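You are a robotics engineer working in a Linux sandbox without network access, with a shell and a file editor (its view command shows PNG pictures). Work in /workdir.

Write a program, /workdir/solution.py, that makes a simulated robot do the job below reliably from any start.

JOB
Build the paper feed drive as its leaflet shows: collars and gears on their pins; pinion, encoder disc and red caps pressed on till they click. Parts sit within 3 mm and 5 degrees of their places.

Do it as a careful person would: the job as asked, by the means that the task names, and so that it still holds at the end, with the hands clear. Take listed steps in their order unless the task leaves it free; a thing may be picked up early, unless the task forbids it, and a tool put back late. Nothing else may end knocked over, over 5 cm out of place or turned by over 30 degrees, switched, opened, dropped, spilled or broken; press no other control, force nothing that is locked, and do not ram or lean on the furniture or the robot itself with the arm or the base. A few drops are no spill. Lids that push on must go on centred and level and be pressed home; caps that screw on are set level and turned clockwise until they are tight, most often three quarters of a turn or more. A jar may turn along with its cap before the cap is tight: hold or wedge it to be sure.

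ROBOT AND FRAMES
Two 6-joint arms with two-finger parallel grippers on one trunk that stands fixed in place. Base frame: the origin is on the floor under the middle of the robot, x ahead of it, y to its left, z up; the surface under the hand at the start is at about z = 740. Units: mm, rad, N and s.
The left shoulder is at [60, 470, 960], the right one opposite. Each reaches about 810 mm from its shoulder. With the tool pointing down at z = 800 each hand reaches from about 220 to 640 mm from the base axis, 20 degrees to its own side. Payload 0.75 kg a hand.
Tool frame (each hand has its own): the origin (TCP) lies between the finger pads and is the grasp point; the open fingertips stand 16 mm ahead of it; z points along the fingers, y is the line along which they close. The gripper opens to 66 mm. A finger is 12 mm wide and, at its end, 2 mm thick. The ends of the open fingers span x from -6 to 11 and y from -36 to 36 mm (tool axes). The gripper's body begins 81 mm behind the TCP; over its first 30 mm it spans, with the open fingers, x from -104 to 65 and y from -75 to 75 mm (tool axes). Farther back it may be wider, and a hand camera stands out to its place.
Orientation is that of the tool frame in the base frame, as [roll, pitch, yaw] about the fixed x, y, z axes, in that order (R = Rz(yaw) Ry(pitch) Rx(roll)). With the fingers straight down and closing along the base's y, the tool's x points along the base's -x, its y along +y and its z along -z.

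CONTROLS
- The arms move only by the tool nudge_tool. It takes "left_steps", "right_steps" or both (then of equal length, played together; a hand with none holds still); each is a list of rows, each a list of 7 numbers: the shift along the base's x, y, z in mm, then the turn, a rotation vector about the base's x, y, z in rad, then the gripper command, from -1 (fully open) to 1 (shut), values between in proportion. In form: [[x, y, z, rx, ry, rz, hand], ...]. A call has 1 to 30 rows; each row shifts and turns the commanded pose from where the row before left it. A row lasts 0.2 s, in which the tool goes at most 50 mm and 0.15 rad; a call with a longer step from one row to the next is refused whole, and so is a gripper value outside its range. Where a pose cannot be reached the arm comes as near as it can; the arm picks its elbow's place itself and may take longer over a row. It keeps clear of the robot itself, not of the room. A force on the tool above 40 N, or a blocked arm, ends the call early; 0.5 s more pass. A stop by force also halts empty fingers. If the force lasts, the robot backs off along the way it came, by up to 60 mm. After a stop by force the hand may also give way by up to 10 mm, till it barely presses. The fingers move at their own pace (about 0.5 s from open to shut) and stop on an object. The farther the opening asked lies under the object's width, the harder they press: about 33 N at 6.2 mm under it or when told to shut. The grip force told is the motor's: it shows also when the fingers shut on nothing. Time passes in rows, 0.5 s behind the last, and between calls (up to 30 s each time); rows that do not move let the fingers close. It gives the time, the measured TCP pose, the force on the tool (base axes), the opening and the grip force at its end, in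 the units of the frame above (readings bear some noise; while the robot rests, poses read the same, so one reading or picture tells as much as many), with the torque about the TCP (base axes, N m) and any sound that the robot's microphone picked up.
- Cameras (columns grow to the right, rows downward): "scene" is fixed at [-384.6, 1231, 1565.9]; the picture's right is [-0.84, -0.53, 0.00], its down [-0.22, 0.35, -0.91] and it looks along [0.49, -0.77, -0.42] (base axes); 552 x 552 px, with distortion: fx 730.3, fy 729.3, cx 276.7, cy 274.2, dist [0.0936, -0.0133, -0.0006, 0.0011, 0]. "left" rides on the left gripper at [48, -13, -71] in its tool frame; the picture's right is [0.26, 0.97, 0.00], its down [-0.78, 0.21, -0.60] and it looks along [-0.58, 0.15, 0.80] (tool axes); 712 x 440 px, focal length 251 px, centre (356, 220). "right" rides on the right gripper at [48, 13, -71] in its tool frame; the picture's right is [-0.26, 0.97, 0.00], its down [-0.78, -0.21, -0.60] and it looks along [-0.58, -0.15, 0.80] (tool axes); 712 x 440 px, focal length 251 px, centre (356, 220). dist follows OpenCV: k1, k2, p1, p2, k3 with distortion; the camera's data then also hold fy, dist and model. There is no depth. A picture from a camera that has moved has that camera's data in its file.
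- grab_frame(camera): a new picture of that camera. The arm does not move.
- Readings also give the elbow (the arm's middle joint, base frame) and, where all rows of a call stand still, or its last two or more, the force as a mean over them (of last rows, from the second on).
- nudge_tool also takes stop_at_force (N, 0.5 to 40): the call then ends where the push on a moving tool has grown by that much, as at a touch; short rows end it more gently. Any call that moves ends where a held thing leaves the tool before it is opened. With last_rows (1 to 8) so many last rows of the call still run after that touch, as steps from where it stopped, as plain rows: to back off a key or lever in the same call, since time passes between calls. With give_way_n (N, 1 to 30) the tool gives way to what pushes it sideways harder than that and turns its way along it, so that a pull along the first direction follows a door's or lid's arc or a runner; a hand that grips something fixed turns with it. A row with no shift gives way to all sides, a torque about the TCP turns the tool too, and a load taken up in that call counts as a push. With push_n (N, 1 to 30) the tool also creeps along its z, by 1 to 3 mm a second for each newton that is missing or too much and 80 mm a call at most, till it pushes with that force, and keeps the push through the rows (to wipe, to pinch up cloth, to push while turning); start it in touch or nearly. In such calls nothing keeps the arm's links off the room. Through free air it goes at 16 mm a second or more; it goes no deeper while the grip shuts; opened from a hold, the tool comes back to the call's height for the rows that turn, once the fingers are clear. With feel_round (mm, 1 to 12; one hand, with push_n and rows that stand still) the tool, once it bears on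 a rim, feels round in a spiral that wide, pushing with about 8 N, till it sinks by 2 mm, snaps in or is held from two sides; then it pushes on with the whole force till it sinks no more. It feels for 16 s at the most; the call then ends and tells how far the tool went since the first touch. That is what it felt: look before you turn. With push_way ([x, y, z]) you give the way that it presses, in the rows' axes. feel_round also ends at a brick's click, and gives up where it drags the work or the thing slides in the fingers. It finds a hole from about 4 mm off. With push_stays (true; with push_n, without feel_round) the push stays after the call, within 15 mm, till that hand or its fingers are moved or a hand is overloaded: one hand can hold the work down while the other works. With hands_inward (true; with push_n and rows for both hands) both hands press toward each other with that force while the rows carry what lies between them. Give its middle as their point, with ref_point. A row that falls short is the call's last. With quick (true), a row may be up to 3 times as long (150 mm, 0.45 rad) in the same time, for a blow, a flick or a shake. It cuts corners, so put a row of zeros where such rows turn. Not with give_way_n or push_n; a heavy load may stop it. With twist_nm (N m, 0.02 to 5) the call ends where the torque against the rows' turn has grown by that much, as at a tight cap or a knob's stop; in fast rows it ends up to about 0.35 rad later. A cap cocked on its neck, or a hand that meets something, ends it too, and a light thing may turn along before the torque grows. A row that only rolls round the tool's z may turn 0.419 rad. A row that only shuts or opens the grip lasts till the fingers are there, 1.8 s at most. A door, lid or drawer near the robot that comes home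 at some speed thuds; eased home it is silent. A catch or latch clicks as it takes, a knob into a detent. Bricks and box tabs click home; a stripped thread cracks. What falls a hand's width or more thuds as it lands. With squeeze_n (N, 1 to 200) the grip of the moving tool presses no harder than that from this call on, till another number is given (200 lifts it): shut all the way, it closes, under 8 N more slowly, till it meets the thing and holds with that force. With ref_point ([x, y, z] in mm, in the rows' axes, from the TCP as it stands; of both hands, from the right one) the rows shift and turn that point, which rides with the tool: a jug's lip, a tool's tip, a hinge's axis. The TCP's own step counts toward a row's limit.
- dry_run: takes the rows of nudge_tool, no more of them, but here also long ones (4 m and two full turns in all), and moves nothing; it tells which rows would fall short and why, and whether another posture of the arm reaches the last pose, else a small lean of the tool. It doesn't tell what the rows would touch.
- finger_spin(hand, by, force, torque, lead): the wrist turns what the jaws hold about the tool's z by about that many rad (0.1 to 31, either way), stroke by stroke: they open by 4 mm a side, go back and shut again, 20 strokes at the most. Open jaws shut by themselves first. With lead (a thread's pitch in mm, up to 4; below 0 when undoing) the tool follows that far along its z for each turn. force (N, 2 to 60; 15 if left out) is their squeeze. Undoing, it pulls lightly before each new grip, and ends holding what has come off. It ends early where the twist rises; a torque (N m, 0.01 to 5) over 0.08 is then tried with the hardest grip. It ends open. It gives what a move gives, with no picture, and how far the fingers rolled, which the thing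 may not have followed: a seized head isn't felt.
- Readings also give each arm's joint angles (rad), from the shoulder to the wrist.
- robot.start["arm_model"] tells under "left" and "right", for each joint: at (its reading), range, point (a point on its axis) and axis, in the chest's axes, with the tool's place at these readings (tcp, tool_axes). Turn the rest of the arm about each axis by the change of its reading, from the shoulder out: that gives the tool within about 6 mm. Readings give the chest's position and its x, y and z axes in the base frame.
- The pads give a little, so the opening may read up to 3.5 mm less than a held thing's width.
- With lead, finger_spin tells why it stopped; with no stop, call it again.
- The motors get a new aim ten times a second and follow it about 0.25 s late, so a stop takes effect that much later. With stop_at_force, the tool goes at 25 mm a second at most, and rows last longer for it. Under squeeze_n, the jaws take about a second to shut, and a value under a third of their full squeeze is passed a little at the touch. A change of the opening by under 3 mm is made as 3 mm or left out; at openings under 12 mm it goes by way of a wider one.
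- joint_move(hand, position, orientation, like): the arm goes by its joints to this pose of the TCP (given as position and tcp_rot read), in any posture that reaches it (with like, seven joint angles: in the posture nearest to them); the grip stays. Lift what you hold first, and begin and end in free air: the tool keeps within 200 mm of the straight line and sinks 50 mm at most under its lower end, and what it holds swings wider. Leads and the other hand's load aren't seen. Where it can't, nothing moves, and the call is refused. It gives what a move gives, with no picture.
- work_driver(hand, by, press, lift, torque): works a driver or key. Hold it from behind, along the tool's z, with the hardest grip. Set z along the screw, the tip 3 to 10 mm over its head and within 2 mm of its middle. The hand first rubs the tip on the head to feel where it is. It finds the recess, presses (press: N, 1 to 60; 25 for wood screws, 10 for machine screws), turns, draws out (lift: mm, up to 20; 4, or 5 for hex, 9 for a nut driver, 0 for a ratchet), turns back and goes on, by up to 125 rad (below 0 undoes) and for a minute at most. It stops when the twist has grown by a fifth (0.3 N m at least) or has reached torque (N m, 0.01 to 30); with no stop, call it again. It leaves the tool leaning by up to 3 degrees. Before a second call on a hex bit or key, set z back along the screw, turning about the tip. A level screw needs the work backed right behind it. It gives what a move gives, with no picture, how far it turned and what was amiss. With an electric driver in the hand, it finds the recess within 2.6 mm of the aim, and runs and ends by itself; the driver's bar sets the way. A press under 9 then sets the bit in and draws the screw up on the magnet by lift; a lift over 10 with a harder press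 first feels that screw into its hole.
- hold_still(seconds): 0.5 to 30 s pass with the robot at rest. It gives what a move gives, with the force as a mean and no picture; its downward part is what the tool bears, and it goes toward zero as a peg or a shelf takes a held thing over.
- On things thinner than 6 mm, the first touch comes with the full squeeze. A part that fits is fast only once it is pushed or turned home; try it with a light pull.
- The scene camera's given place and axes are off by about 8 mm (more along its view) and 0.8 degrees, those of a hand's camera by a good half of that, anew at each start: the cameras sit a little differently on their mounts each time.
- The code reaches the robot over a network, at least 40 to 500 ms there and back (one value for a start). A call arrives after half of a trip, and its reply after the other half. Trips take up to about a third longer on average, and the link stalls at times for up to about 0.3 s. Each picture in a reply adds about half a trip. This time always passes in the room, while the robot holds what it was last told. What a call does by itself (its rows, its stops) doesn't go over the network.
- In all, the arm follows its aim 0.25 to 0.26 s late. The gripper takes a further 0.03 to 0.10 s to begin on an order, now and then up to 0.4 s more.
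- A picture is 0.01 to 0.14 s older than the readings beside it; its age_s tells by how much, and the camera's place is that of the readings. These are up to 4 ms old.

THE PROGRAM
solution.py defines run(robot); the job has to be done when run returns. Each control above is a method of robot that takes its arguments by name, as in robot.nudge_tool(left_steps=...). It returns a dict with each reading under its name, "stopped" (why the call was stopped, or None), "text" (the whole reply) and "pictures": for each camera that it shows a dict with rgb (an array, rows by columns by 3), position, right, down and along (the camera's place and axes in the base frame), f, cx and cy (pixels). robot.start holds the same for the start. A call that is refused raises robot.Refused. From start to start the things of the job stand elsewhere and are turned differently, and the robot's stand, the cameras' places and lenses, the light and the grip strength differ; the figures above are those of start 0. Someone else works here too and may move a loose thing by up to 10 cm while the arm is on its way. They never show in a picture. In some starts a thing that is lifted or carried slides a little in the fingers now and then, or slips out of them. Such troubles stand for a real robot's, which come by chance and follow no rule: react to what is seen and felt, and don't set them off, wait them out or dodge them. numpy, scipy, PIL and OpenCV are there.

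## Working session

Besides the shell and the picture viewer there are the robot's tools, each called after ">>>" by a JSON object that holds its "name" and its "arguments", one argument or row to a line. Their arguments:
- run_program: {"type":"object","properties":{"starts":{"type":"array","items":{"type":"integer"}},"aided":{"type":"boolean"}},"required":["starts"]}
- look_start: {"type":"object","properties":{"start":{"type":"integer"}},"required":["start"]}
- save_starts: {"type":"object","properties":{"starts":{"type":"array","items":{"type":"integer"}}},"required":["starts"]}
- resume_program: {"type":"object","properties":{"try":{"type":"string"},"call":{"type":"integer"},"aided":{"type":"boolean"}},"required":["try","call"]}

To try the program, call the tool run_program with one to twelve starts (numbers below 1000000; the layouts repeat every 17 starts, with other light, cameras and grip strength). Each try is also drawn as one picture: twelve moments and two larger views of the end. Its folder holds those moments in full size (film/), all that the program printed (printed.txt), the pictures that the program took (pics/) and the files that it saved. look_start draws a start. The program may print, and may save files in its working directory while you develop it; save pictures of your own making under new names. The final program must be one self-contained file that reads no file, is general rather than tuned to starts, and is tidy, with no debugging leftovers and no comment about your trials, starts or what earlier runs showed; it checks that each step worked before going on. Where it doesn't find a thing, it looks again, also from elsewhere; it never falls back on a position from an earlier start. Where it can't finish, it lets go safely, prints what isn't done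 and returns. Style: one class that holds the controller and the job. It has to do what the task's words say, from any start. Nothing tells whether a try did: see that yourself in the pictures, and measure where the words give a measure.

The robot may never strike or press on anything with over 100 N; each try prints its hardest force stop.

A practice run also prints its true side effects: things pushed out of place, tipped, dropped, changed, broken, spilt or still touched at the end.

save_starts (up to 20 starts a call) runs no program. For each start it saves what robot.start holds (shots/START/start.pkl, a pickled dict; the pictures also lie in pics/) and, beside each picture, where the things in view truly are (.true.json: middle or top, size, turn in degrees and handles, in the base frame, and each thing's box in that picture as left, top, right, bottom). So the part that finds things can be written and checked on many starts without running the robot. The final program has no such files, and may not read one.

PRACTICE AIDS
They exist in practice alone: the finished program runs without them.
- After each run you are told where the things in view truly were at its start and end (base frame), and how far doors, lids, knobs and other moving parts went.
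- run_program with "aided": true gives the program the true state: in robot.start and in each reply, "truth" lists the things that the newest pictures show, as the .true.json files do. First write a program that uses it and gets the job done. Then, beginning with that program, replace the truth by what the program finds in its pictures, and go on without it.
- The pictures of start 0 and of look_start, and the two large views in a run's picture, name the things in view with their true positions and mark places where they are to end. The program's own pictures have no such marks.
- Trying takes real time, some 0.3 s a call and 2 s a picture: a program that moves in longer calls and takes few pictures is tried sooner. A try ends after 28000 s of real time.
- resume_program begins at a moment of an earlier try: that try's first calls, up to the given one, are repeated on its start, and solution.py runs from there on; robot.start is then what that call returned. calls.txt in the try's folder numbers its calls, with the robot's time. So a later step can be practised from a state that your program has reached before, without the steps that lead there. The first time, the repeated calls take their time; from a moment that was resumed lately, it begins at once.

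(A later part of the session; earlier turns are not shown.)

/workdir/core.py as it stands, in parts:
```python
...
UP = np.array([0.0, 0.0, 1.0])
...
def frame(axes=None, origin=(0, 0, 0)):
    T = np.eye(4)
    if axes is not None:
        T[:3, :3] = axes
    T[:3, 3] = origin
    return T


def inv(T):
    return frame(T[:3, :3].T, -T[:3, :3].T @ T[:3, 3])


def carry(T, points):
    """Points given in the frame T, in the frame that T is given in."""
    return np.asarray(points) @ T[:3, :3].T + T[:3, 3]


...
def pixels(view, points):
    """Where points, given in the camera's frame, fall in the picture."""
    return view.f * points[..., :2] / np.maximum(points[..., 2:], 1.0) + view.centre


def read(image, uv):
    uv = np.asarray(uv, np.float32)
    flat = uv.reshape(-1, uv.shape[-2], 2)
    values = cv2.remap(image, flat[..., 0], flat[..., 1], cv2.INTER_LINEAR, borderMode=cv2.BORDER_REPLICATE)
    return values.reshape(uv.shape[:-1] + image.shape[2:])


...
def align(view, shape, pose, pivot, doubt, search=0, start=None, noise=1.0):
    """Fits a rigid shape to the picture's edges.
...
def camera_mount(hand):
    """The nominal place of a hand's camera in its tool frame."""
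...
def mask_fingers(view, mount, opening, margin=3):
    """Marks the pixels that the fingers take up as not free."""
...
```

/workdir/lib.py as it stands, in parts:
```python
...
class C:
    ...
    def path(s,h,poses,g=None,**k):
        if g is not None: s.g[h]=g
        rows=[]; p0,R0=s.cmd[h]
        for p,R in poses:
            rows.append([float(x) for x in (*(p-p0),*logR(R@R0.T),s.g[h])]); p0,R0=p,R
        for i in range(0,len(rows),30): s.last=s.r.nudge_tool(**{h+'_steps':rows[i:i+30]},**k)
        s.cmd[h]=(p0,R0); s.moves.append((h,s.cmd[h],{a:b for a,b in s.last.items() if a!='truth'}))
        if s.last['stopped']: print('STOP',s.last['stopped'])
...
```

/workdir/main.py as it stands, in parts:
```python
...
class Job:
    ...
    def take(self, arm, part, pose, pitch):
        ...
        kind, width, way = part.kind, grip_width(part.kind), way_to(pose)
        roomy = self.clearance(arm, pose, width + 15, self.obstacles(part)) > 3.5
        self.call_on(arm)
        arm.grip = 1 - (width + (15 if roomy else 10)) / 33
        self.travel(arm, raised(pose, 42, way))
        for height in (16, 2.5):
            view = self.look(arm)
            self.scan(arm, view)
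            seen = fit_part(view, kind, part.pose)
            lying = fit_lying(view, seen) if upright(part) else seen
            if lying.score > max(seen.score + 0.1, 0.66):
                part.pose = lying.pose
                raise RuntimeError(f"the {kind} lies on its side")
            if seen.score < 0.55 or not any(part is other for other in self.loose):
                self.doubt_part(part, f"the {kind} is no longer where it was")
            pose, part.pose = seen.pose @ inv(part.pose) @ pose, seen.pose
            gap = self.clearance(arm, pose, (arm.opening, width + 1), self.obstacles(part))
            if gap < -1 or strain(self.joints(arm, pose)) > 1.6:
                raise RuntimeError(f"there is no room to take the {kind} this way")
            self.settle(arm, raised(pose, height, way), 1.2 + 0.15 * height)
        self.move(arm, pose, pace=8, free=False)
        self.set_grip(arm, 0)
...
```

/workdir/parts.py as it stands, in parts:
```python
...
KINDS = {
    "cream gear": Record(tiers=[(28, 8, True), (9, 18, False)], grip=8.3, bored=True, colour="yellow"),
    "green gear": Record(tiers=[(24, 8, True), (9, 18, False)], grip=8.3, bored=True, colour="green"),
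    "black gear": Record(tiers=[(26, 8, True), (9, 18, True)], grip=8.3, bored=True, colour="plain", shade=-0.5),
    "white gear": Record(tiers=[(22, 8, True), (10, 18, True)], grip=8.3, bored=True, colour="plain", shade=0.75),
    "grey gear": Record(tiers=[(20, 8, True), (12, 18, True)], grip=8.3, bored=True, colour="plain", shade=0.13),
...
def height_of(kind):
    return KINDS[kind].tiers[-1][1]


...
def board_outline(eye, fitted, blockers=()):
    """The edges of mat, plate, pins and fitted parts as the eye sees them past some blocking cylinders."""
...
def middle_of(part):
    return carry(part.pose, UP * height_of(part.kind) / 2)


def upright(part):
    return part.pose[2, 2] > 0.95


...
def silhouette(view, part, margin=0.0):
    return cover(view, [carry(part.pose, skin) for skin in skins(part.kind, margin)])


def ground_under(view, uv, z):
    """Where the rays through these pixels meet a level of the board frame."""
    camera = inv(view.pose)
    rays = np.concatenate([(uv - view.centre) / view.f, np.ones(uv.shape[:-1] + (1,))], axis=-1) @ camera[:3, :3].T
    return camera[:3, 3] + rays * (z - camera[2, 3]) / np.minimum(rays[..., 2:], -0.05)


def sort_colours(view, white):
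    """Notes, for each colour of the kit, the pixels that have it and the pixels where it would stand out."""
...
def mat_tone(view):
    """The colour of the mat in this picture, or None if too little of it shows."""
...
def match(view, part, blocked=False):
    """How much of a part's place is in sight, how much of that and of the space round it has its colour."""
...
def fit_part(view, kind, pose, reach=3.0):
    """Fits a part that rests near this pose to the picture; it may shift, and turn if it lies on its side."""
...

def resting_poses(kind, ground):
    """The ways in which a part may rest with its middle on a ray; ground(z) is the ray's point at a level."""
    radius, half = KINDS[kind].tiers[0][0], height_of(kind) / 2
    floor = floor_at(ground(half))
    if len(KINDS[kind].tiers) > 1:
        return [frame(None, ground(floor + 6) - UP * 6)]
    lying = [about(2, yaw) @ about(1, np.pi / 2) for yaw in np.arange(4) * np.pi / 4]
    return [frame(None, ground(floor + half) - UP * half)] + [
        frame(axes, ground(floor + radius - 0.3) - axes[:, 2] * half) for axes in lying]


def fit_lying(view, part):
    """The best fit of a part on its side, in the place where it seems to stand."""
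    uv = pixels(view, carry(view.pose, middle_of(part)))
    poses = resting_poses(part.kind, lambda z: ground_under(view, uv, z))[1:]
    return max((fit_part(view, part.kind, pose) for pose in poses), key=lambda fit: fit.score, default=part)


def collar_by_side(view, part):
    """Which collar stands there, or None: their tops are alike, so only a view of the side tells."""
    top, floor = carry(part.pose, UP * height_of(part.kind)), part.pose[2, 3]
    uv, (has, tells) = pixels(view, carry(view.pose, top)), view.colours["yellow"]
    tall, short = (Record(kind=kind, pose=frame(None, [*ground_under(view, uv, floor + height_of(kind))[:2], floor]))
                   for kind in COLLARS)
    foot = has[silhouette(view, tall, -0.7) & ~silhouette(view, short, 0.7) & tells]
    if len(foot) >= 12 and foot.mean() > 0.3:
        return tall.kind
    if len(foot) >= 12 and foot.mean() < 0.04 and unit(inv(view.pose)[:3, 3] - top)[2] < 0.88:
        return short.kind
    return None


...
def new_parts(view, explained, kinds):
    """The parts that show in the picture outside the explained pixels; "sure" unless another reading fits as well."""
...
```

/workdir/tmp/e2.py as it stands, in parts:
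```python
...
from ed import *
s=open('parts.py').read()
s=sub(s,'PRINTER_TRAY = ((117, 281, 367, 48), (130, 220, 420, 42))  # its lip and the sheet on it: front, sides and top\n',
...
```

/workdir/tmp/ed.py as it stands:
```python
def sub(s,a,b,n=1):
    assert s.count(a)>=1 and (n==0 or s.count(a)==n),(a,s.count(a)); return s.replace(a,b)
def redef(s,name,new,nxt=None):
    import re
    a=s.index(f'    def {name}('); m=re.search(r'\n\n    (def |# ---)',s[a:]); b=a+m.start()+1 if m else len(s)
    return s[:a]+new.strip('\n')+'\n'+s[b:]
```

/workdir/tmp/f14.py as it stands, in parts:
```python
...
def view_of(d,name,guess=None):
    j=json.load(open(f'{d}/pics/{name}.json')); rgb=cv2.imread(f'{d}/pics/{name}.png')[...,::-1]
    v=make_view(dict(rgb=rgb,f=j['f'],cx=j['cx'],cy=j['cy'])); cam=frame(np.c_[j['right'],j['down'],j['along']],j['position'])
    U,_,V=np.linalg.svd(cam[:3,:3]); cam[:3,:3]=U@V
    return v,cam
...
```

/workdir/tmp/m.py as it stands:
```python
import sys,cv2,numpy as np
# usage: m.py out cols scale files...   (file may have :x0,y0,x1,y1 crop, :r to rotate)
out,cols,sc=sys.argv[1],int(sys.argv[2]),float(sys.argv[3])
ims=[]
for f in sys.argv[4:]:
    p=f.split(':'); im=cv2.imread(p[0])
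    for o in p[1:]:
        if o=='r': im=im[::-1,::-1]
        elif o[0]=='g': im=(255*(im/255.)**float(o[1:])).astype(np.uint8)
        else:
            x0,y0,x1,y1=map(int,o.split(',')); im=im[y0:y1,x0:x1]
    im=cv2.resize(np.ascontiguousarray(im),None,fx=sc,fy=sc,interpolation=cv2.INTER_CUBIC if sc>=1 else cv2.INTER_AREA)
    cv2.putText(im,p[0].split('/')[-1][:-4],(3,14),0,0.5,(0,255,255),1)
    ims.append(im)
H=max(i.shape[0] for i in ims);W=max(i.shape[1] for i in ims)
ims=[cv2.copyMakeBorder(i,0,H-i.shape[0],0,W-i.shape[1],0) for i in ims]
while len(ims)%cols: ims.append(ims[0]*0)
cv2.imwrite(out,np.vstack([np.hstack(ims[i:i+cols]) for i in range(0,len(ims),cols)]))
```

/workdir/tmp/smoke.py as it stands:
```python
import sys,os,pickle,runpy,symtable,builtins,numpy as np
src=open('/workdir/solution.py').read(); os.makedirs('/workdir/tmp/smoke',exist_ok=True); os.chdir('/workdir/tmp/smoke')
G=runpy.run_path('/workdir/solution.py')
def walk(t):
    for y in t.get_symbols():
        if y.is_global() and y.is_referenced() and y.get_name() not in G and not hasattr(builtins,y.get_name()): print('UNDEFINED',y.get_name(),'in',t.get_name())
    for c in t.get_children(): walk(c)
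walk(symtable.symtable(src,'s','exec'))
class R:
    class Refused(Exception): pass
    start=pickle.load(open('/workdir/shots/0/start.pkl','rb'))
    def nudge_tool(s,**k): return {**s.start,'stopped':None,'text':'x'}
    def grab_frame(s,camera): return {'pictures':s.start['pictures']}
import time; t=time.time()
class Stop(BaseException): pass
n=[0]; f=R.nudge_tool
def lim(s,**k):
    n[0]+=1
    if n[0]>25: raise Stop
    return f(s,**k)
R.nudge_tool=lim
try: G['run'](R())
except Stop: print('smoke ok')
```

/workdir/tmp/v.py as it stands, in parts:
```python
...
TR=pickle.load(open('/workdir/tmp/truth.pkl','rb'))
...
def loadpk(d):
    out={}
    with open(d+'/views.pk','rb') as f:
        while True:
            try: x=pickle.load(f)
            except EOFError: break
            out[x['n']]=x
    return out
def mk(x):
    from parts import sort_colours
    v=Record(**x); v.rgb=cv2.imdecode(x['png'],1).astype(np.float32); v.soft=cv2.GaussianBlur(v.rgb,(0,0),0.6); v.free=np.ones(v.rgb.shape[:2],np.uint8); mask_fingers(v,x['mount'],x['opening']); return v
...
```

View /workdir/tmp/a.png

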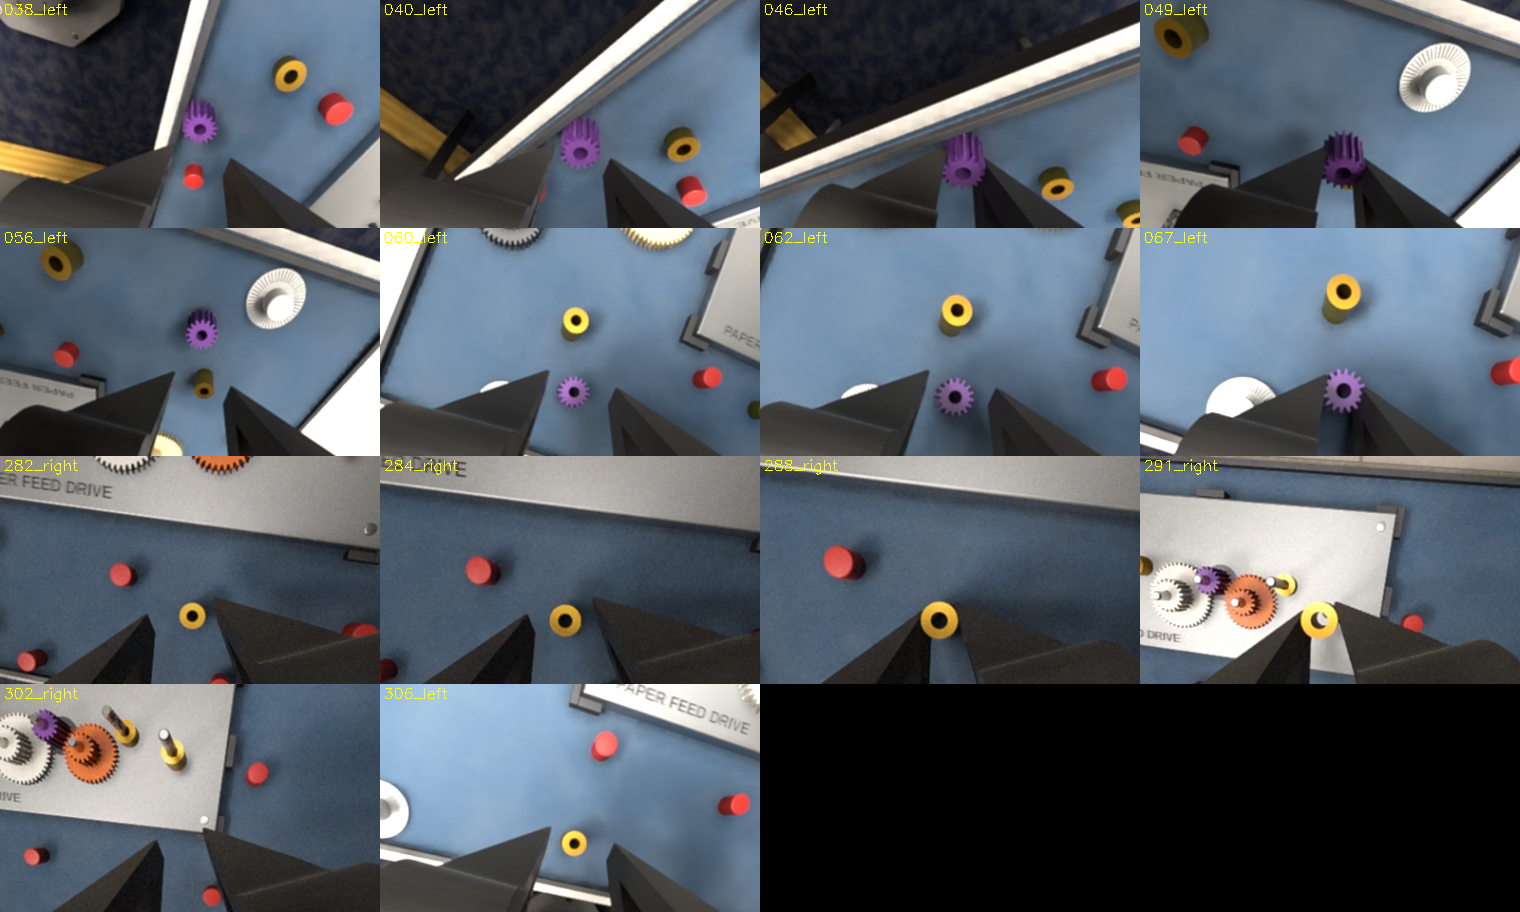

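```bash
cd /workdir && P=runs/039_start6003/pics; C=:130,0,580,280; python3 tmp/m.py tmp/a.png 4 0.85 $P/029_left.png$C $P/030_left.png$C $P/033_left.png$C $P/353_right.png$C $P/355_right.png$C $P/359_right.png$C $P/362_right.png$C $P/368_right.png$C $P/371_left.png$C $P/373_left.png$C $P/377_left.png$C $P/379_left.png$C $P/385_left.png$C $P/392_left.png$C $P/397_left.png$C $P/403_left.png$C
```

```text
(no output)
```

View /workdir/tmp/a.png

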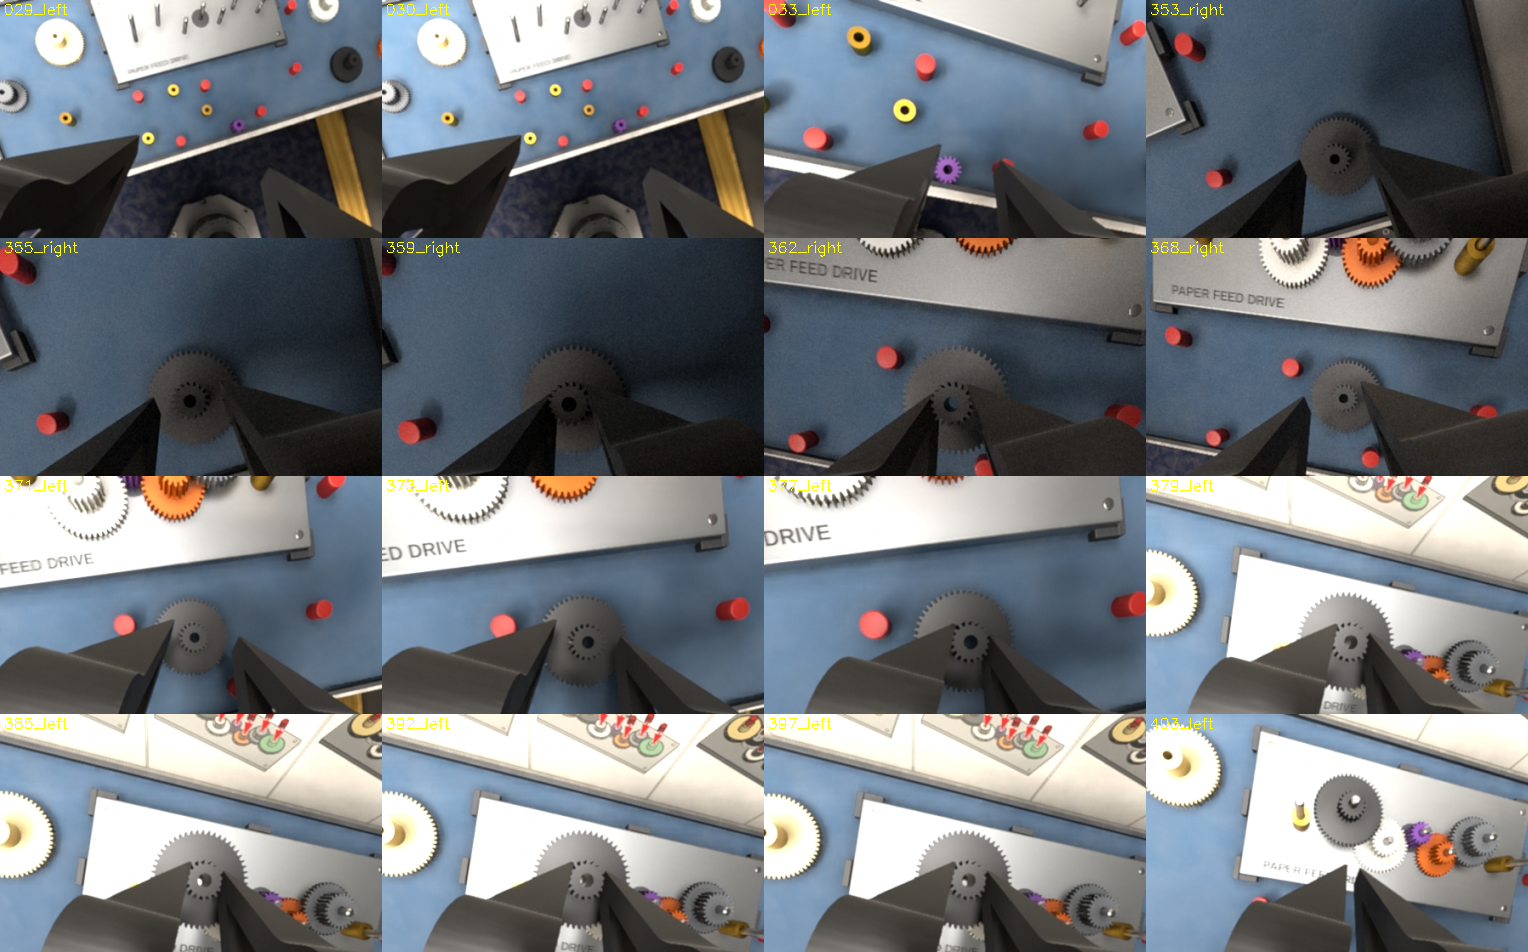

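```bash
cd /workdir && cat > tmp/f03.py <<'E'
import sys; sys.path.insert(0,'/workdir/tmp')
from f14 import *
d='runs/039_start6003'; o=TR[6003%17][0]; print(o)
for name,op in (('033_left',30),('038_left',30),('040_left',30)):
    v,cam=view_of(d,name); mask_fingers(v,camera_mount('left'),op)
    pose=inv(cam)@frame(None,o*[1,1,0]+[0,0,746]); best=None
    piv=np.array([420,14,746])-o*[1,1,0]-[0,0,746]
    for s in (80,50,36):
      for k in (1,1.5,2.5):
        f=align(v,lambda eye:board_outline(eye,[]),pose,piv,np.array([8,8,8,.03,.03,.03])*k,search=s)
        f=align(v,lambda eye:board_outline(eye,[]),f.pose,piv,np.array([3,3,3,.01,.01,.01]),search=8)
        if best is None or f.support>best.support: best=f
    v.pose=best.pose; white=mat_tone(v)-[0,.36,0]; sort_colours(v,white)
    tool=cam@inv(camera_mount('left'))
    print(name,round(best.support,2),best.count,'tool z',tool[:3,2],'tool x',tool[:3,0],tool[:3,3])
    for p in new_parts(v,v.free==0,['motor pinion']): print('   new',middle_of(p),upright(p),round(p.score,2),p.sure, 'true',piv); at=p
    for dx,dy in ((0,0),(3,0),(-3,0),(0,3),(0,-3),(6,0),(-6,0),(0,6),(0,-6),(9,0),(-9,0),(0,9),(0,-9)):
        p0=frame(None,[*(middle_of(at)[:2]+[dx,dy]),0]); s=fit_part(v,'motor pinion',p0); l=fit_lying(v,s); print('    ',dx,dy,round(s.score,2),round(l.score,2),round(match(v,Record(kind='motor pinion',pose=p0)).fill,2),end=' |')
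    print()
E
python3 tmp/f03.py
```

```text
[575.  30. 746.]
033_left 0.71 77 tool z [ 0.58 -0.04 -0.81] tool x [ 0.81 -0.02  0.58] [409.49   9.58 809.17]
   new [-156.28  -15.78    9.  ] True 0.93 True true [-155.  -16.    0.]
     0 0 0.91 0.78 1.0 |     3 0 0.9 0.77 0.87 |     -3 0 0.33 0.65 0.9 |     0 3 0.32 0.78 0.87 |     0 -3 0.93 0.78 0.89 |     6 0 0.37 0.77 0.66 |     -6 0 0.29 0.78 0.68 |     0 6 0.33 0.77 0.66 |     0 -6 0.29 0.77 0.69 |     9 0 0.9 0.79 0.46 |     -9 0 0.31 0.77 0.46 |     0 9 0.37 0.78 0.46 |     0 -9 0.77 0.79 0.49 |
038_left 0.69 269 tool z [-0.   -0.17 -0.99] tool x [-0.01  0.99 -0.17] [420.49   9.18 811.41]
   new [-156.55  -14.55    8.99] True 0.91 True true [-155.  -16.    0.]
     0 0 0.88 0.69 0.99 |     3 0 0.85 0.68 0.84 |     -3 0 0.88 0.69 0.9 |     0 3 0.88 0.68 0.87 |     0 -3 0.88 0.68 0.9 |     6 0 0.87 0.69 0.64 |     -6 0 0.33 0.69 0.69 |     0 6 0.87 0.68 0.69 |     0 -6 0.88 0.69 0.78 |     9 0 0.87 0.69 0.45 |     -9 0 0.28 0.66 0.49 |     0 9 0.88 0.68 0.53 |     0 -9 0.32 0.67 0.64 |
040_left 0.48 123 tool z [ 0.07 -0.16 -0.98] tool x [-0.55  0.82 -0.17] [423.64   8.44 785.59]
   new [-150.29  -18.79    8.99] True 0.8 True true [-155.  -16.    0.]
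     0 0 0.79 0.62 0.93 |     3 0 0.76 0.64 0.84 |     -3 0 0.81 0.64 0.8 |     0 3 0.83 0.65 0.76 |     0 -3 0.77 0.65 0.83 |     6 0 0.48 0.68 0.72 |     -6 0 0.39 0.61 0.62 |     0 6 0.77 0.63 0.58 |     0 -6 0.78 0.63 0.67 |     9 0 0.31 0.66 0.62 |     -9 0 0.42 0.61 0.45 |     0 9 0.47 0.51 0.41 |     0 -9 0.25 0.52 0.51 |
```

```bash
cd /workdir; grep -h -A12 "PLAN" runs/033_start3009/out.txt | sed -n 1,16p; cat > tmp/t12.py <<'E'
import sys; sys.path.insert(0,'/workdir/tmp')
from v import *
import re
from multiprocessing import Pool
def one(d):
    R=[]; D=loadpk(d); todo=[]; left=0; rng=np.random.default_rng(1)
    for l in open(d+'/out.txt'):
        m=re.match(r'PLAN t=\d+ (\w+ \w+) \[.*?\] \w+ \S+ \[(.*?)\] lean',l)
        if m: kind,mid,left=m[1],np.array(m[2].split(),float),2
        m=re.match(r'\s+look#(\d+)',l)
        if m and left:
            left-=1; todo.append((int(m[1]),kind,mid))
    for n,kind,mid in todo:
        x=D[n]; c=[p for k,p,s in x['loose'] if k==kind and np.linalg.norm(carry(p,UP*height_of(k)/2)-mid)<8]
        if not c or c[0][2,2]<.9: continue
        if kind=='retaining cap' and rng.random()<.6: continue
        v=mk(x); sort_colours(v,x['white']); fits=[]
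        for r in (0,3,3,6):
            a=rng.random()*6.3; s=fit_part(v,kind,frame(None,c[0][:3,3]+[r*np.cos(a),r*np.sin(a),0])); fits.append(s)
        best=max(fits,key=lambda s:s.score)
        if best.score<.55: continue
        for r,s in zip((0,3,3,6),fits):
            l=fit_lying(v,s).score if s.score<.75 and len(KINDS[kind].tiers)==1 else 0
            R.append((d,n,kind,r,s.score,np.linalg.norm((s.pose-best.pose)[:3,3]),l))
    return R
if __name__=='__main__':
    cv2.setNumThreads(1)
    ds=sorted(sum([glob.glob(f'runs/{p}_*') for p in sys.argv[1:]],[]))
    with Pool(2) as p: R=sum(p.map(one,ds),[])
    pickle.dump(R,open('tmp/t12.pkl','wb'))
    for k in KINDS:
        print(k.ljust(14),end='')
        for r in (0,3,6):
            a=np.array([x[4:] for x in R if x[2]==k and x[3]==r])
            print(f' | r{r} n{len(a)} low {(a[:,0]<.55).sum()} offOK {((a[:,0]>=.55)&(a[:,1]>1)).sum()} lying {(a[:,2]>np.maximum(a[:,0]+.1,.66)).sum()}',end='')
        print()
E
time OMP_NUM_THREADS=1 python3 tmp/t12.py 028 033
```

```text
PLAN t=63 motor pinion [  0.07 -10.05   9.7 ] left 0.76 [-13.82 261.41   8.99] lean 0.63 [ 0.68  0.66  1.81 -1.14  0.53 -1.22] None 0.0 
      miss l 10 [-0.58 -1.01 -0.37] [0.59 3.49 1.24]
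   look#12 l 96 0.56 [ 2.72 -0.78  1.68] [ 0.04 -0.43 -0.19]
      miss l 5 [-1.22 -0.14 -0.1 ] [-0.88  0.66  1.91]
   look#13 l 62 0.46 [ 0.42 -0.54  0.99] [-0.05 -0.11  0.01]
      miss l 4 [ 0.01 -1.38 -0.08] [ 2.41  0.92 -4.  ]
      moved [-0.62  0.08 -0.43] F [ 3.2 -3.2 -3.1] load 
   look#14 l 42 0.5 [-0.12 -0.05 -0.32] [-0.03  0.02 -0.  ]
    held 14.4 0.95 [ 1.8  -0.67  0.14] [-0. -0.] at [ 4.12  0.61 14.16]
  thread motor
      miss l 53 [ 0.62  0.09 -0.4 ] [ 1.42 -1.02  3.54]
   look#15 l 231 0.69 [-0.78 -2.33 -0.6 ] [-0.12  0.45 -0.14]
    held 14.4 0.77 [ 0.02 -0.02  0.05] [-0.04 -0.05] at [ 4.17  0.63 14.13]
--
PLAN t=150 orange gear [-11.14 -34.03   9.7 ] right 0.21 [-123.57 -138.39    9.  ] lean 0.47 [ 0.92  0.57  1.9  -0.77  0.55 -1.49] None 0.0 
      miss l 46 [ 0.45 -0.24  0.33] [ 0.79 -1.93 -4.97]
cream gear     | r0 n48 low 0 offOK 0 lying 0 | r3 n96 low 0 offOK 0 lying 0 | r6 n48 low 0 offOK 0 lying 0
green gear     | r0 n48 low 0 offOK 0 lying 0 | r3 n96 low 0 offOK 0 lying 0 | r6 n48 low 0 offOK 0 lying 0
black gear     | r0 n72 low 0 offOK 1 lying 0 | r3 n144 low 0 offOK 1 lying 0 | r6 n72 low 0 offOK 4 lying 0
white gear     | r0 n62 low 0 offOK 0 lying 0 | r3 n124 low 0 offOK 0 lying 0 | r6 n62 low 0 offOK 0 lying 0
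grey gear      | r0 n58 low 0 offOK 0 lying 0 | r3 n116 low 0 offOK 0 lying 0 | r6 n58 low 0 offOK 0 lying 0
orange gear    | r0 n54 low 0 offOK 0 lying 0 | r3 n108 low 0 offOK 0 lying 0 | r6 n54 low 1 offOK 0 lying 0
motor pinion   | r0 n52 low 0 offOK 0 lying 0 | r3 n104 low 5 offOK 1 lying 3 | r6 n52 low 18 offOK 1 lying 5
tall collar    | r0 n110 low 0 offOK 0 lying 0 | r3 n220 low 2 offOK 0 lying 0 | r6 n110 low 16 offOK 0 lying 0
short collar   | r0 n112 low 0 offOK 0 lying 0 | r3 n224 low 0 offOK 1 lying 0 | r6 n112 low 6 offOK 0 lying 0
retaining cap  | r0 n106 low 0 offOK 0 lying 0 | r3 n212 low 0 offOK 0 lying 0 | r6 n106 low 18 offOK 7 lying 18
encoder disc   | r0 n52 low 0 offOK 0 lying 0 | r3 n104 low 0 offOK 0 lying 0 | r6 n52 low 0 offOK 0 lying 0
real	1m1.197s
user	1m54.035s
sys	0m4.408s
```

```bash
cd /workdir && python3 - <<'E'
import sys; sys.path.insert(0,'tmp')
from ed import *
s=open('parts.py').read()
s=sub(s,'''def resting_poses(kind, ground):''','''def fit_again(view, part):
    """Fits a part that was seen before: from where it was, and from the middle of its colour's patch close by."""
    (has, tells), moved = view.colours[KINDS[part.kind].colour], Record(kind=part.kind, pose=part.pose)
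    for _ in range(3):
        masks = silhouette(view, moved) & tells, silhouette(view, moved, 4.0) & tells & has
        if all(mask.any() for mask in masks):
            a, b = (ground_under(view, np.argwhere(mask).mean(axis=0)[::-1], middle_of(part)[2]) for mask in masks)
            moved.pose = frame(None, b - a) @ moved.pose
    return max((fit_part(view, part.kind, start.pose) for start in (part, moved)), key=lambda fit: fit.score)


def resting_poses(kind, ground):''')
open('parts.py','w').write(s)
s=open('main.py').read()
s=sub(s,"seen = fit_part(view, kind, part.pose)","seen = fit_again(view, part)")
open('main.py','w').write(s)
s=open('tmp/t12.py').read()
s=sub(s,"s=fit_part(v,kind,frame(None,c[0][:3,3]+[r*np.cos(a),r*np.sin(a),0]))","s=fit_again(v,Record(kind=kind,pose=frame(None,c[0][:3,3]+[r*np.cos(a),r*np.sin(a),0])))")
s=s.replace("(0,3,3,6)","(0,3,6,9)").replace("(0,3,6):","(0,3,6,9):")
open('tmp/t12.py','w').write(s)
E
cp tmp/t12.pkl tmp/t12_old.pkl; time OMP_NUM_THREADS=1 python3 tmp/t12.py 028 033
```

```text
cream gear     | r0 n48 low 0 offOK 0 lying 0 | r3 n48 low 0 offOK 0 lying 0 | r6 n48 low 0 offOK 0 lying 0 | r9 n48 low 0 offOK 0 lying 0
green gear     | r0 n48 low 0 offOK 0 lying 0 | r3 n48 low 0 offOK 0 lying 0 | r6 n48 low 0 offOK 0 lying 0 | r9 n48 low 0 offOK 0 lying 0
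black gear     | r0 n72 low 0 offOK 2 lying 0 | r3 n72 low 0 offOK 1 lying 0 | r6 n72 low 0 offOK 1 lying 0 | r9 n72 low 0 offOK 1 lying 0
white gear     | r0 n62 low 0 offOK 0 lying 0 | r3 n62 low 0 offOK 0 lying 0 | r6 n62 low 0 offOK 0 lying 0 | r9 n62 low 0 offOK 0 lying 0
grey gear      | r0 n58 low 0 offOK 0 lying 0 | r3 n58 low 0 offOK 0 lying 0 | r6 n58 low 0 offOK 0 lying 0 | r9 n58 low 0 offOK 0 lying 0
orange gear    | r0 n55 low 0 offOK 0 lying 0 | r3 n55 low 0 offOK 0 lying 0 | r6 n55 low 0 offOK 0 lying 0 | r9 n55 low 0 offOK 0 lying 0
motor pinion   | r0 n52 low 0 offOK 0 lying 0 | r3 n52 low 0 offOK 0 lying 0 | r6 n52 low 0 offOK 0 lying 0 | r9 n52 low 0 offOK 0 lying 0
tall collar    | r0 n110 low 0 offOK 0 lying 0 | r3 n110 low 0 offOK 0 lying 0 | r6 n110 low 0 offOK 0 lying 0 | r9 n110 low 0 offOK 0 lying 0
short collar   | r0 n112 low 0 offOK 0 lying 0 | r3 n112 low 0 offOK 0 lying 0 | r6 n112 low 0 offOK 0 lying 0 | r9 n112 low 0 offOK 0 lying 0
retaining cap  | r0 n106 low 0 offOK 0 lying 0 | r3 n106 low 0 offOK 0 lying 0 | r6 n106 low 0 offOK 0 lying 0 | r9 n106 low 0 offOK 0 lying 0
encoder disc   | r0 n52 low 0 offOK 0 lying 0 | r3 n52 low 0 offOK 0 lying 0 | r6 n52 low 0 offOK 0 lying 0 | r9 n52 low 0 offOK 0 lying 0
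real	1m42.166s
user	3m11.428s
sys	0m4.374s
```

```bash
cd /workdir && cat > tmp/t13.py <<'E'
import sys; sys.path.insert(0,'/workdir/tmp')
from v import *
import re
for d in sorted(sum([glob.glob(f'runs/{p}_*') for p in ('024','025','026','027','028','029','030','033')],[])):
    try: T=open(d+'/out.txt').read()
    except Exception: continue
    if 'LYING' not in T: continue
    D=None; left=0; out=[]
    for l in T.split('\n'):
        m=re.match(r'PLAN t=\d+ (\w+ \w+) \[.*?\] \w+ \S+ \[(.*?)\] lean',l)
        if m: kind,mid,left=m[1],np.array(m[2].split(),float),2*('1.57' in l[-30:])
        m=re.match(r'\s+look#(\d+)',l)
        if m and left:
            left-=1; D=D or loadpk(d); x=D[int(m[1])]
            c=[(k,p) for k,p,s in x['loose'] if np.linalg.norm(carry(p,UP*height_of(k)/2)-mid)<8 and abs(p[2,2])<.5]
            if not c: continue
            k,p=c[0]; v=mk(x); sort_colours(v,x['white']); s=fit_again(v,Record(kind=k,pose=p))
            uv=pixels(v,carry(v.pose,middle_of(s))); u=fit_again(v,Record(kind=k,pose=resting_poses(k,lambda z:ground_under(v,uv,z))[0]))
            out.append(f'{k.split()[1][:3]} {s.score:.2f}/{u.score:.2f}')
    if out: print(d[5:],'; '.join(out[:12]))
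E
python3 tmp/t13.py
```

```text
024_start116 pin 0.88/0.69; pin 0.00/0.00; pin 0.84/0.66; pin 0.00/0.00; pin 0.86/0.70; pin 0.00/0.00
025_start116 pin 0.86/0.69; pin 0.80/0.64; pin 0.82/0.70; pin 0.86/0.62; pin 0.83/0.67; pin 0.87/0.63
027_start118 pin 0.69/0.92; pin 0.66/0.94
027_start133 pin 0.86/0.70; pin 0.85/0.66; pin 0.81/0.63; pin 0.82/0.65
027_start150 pin 0.89/0.71; pin 0.83/0.67; pin 0.88/0.72; pin 0.87/0.62
028_start1017 pin 0.86/0.71; pin 0.78/0.63; pin 0.82/0.67; pin 0.84/0.69
029_start1007 cap 0.93/0.80; cap 0.95/0.75; cap 0.99/0.79; cap 0.99/0.79
029_start1025 col 0.93/0.48; col 0.88/0.48
030_start2020 pin 0.84/0.73; pin 0.78/0.65; pin 0.79/0.64; pin 0.86/0.63
```

```bash
cd /workdir && python3 - <<'E'
import sys; sys.path.insert(0,'tmp')
from ed import *
s=open('parts.py').read()
a=s.index('def fit_lying('); b=s.index('def collar_by_side(')
s=s[:a]+'''def fit_otherwise(view, part):
    """The best fit of a part on its side where it seems to stand, or standing where it seems to lie."""
    uv = pixels(view, carry(view.pose, middle_of(part)))
    others = [Record(kind=part.kind, pose=pose) for pose in resting_poses(part.kind, lambda z: ground_under(view, uv, z))
              if (abs(pose[2, 2]) > 0.5) != (abs(part.pose[2, 2]) > 0.5)]
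    return max((fit_again(view, other) for other in others), key=lambda fit: fit.score, default=part)


'''+s[b:]
s=sub(s,'''    others = [Record(kind=part.kind, pose=pose) for pose in resting_poses(part.kind, lambda z: ground_under(view, uv, z))
              if (abs(pose[2, 2]) > 0.5) != (abs(part.pose[2, 2]) > 0.5)]
    return max((fit_again(view, other) for other in others), key=lambda fit: fit.score, default=part)
''','''    poses = resting_poses(part.kind, lambda z: ground_under(view, uv, z))
    fits = [fit_again(view, Record(kind=part.kind, pose=pose)) for pose in poses
            if (abs(pose[2, 2]) > 0.5) != (abs(part.pose[2, 2]) > 0.5)]
    return max(fits, key=lambda fit: fit.score, default=part)
''')
open('parts.py','w').write(s)
s=open('main.py').read()
s=sub(s,'''            lying = fit_lying(view, seen) if upright(part) else seen
            if lying.score > max(seen.score + 0.1, 0.66):
                part.pose = lying.pose
                raise RuntimeError(f"the {kind} lies on its side")
''','''            otherwise = fit_otherwise(view, seen)
            if otherwise.score > max(seen.score + 0.1, 0.66):
                part.pose = otherwise.pose
                raise RuntimeError(f"the {kind} does not rest as it seemed to")
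''')
open('main.py','w').write(s)
s=open('tmp/t12.py').read()
s=sub(s,"l=fit_lying(v,s).score if s.score<.75 and len(KINDS[kind].tiers)==1 else 0","l=fit_otherwise(v,s).score if r==0 and len(KINDS[kind].tiers)==1 else 0")
s=s.replace("(0,3,6,9)","(0,)").replace("end='')\n        print()","end='')\n        print('  worst margin',(a[:,0]-a[:,2]).min().round(2),'min score',a[:,0].min().round(2))")
open('tmp/t12.py','w').write(s)
E
grep -n "fallen" main.py; time OMP_NUM_THREADS=1 python3 tmp/t12.py 028 030 033
```

```text
11:# Ways to handle a fallen part: the lean of the fingers, its pitch when taken and its pitch when let go.
103:        self.fallen = set()         # kinds of which a part has fallen over
159:                self.fallen.add(kind)
729:        return kind in self.fallen and len(KINDS[kind].tiers) == 1
852:            self.fallen.add(plan.part.kind)
cream gear     | r0 n72 low 0 offOK 0 lying 0  worst margin 0.78 min score 0.78
green gear     | r0 n72 low 0 offOK 0 lying 0  worst margin 0.7 min score 0.7
black gear     | r0 n110 low 0 offOK 0 lying 0  worst margin 0.68 min score 0.68
white gear     | r0 n94 low 0 offOK 0 lying 0  worst margin 0.93 min score 0.93
grey gear      | r0 n88 low 0 offOK 0 lying 0  worst margin 0.86 min score 0.86
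orange gear    | r0 n83 low 0 offOK 0 lying 0  worst margin 0.87 min score 0.87
motor pinion   | r0 n78 low 0 offOK 0 lying 0  worst margin 0.05 min score 0.71
tall collar    | r0 n168 low 0 offOK 0 lying 0  worst margin 0.14 min score 0.59
short collar   | r0 n166 low 0 offOK 0 lying 0  worst margin 0.18 min score 0.81
retaining cap  | r0 n175 low 0 offOK 0 lying 0  worst margin 0.06 min score 0.73
encoder disc   | r0 n78 low 0 offOK 0 lying 0  worst margin 0.8 min score 0.8
real	1m53.458s
user	3m19.079s
sys	0m5.944s
```

```bash
cd /workdir && python3 mk.py final && python3 tmp/smoke.py; cp core.py old/core11.py; cp parts.py old/parts11.py; cp main.py old/main11.py; cp solution.py old/final3.py; awk 'length>120' solution.py | wc -l; grep -c fit_lying solution.py
```

```text
UNDEFINED lean in top
UNDEFINED pitch in top
the plate was not found
smoke ok
0
0
```

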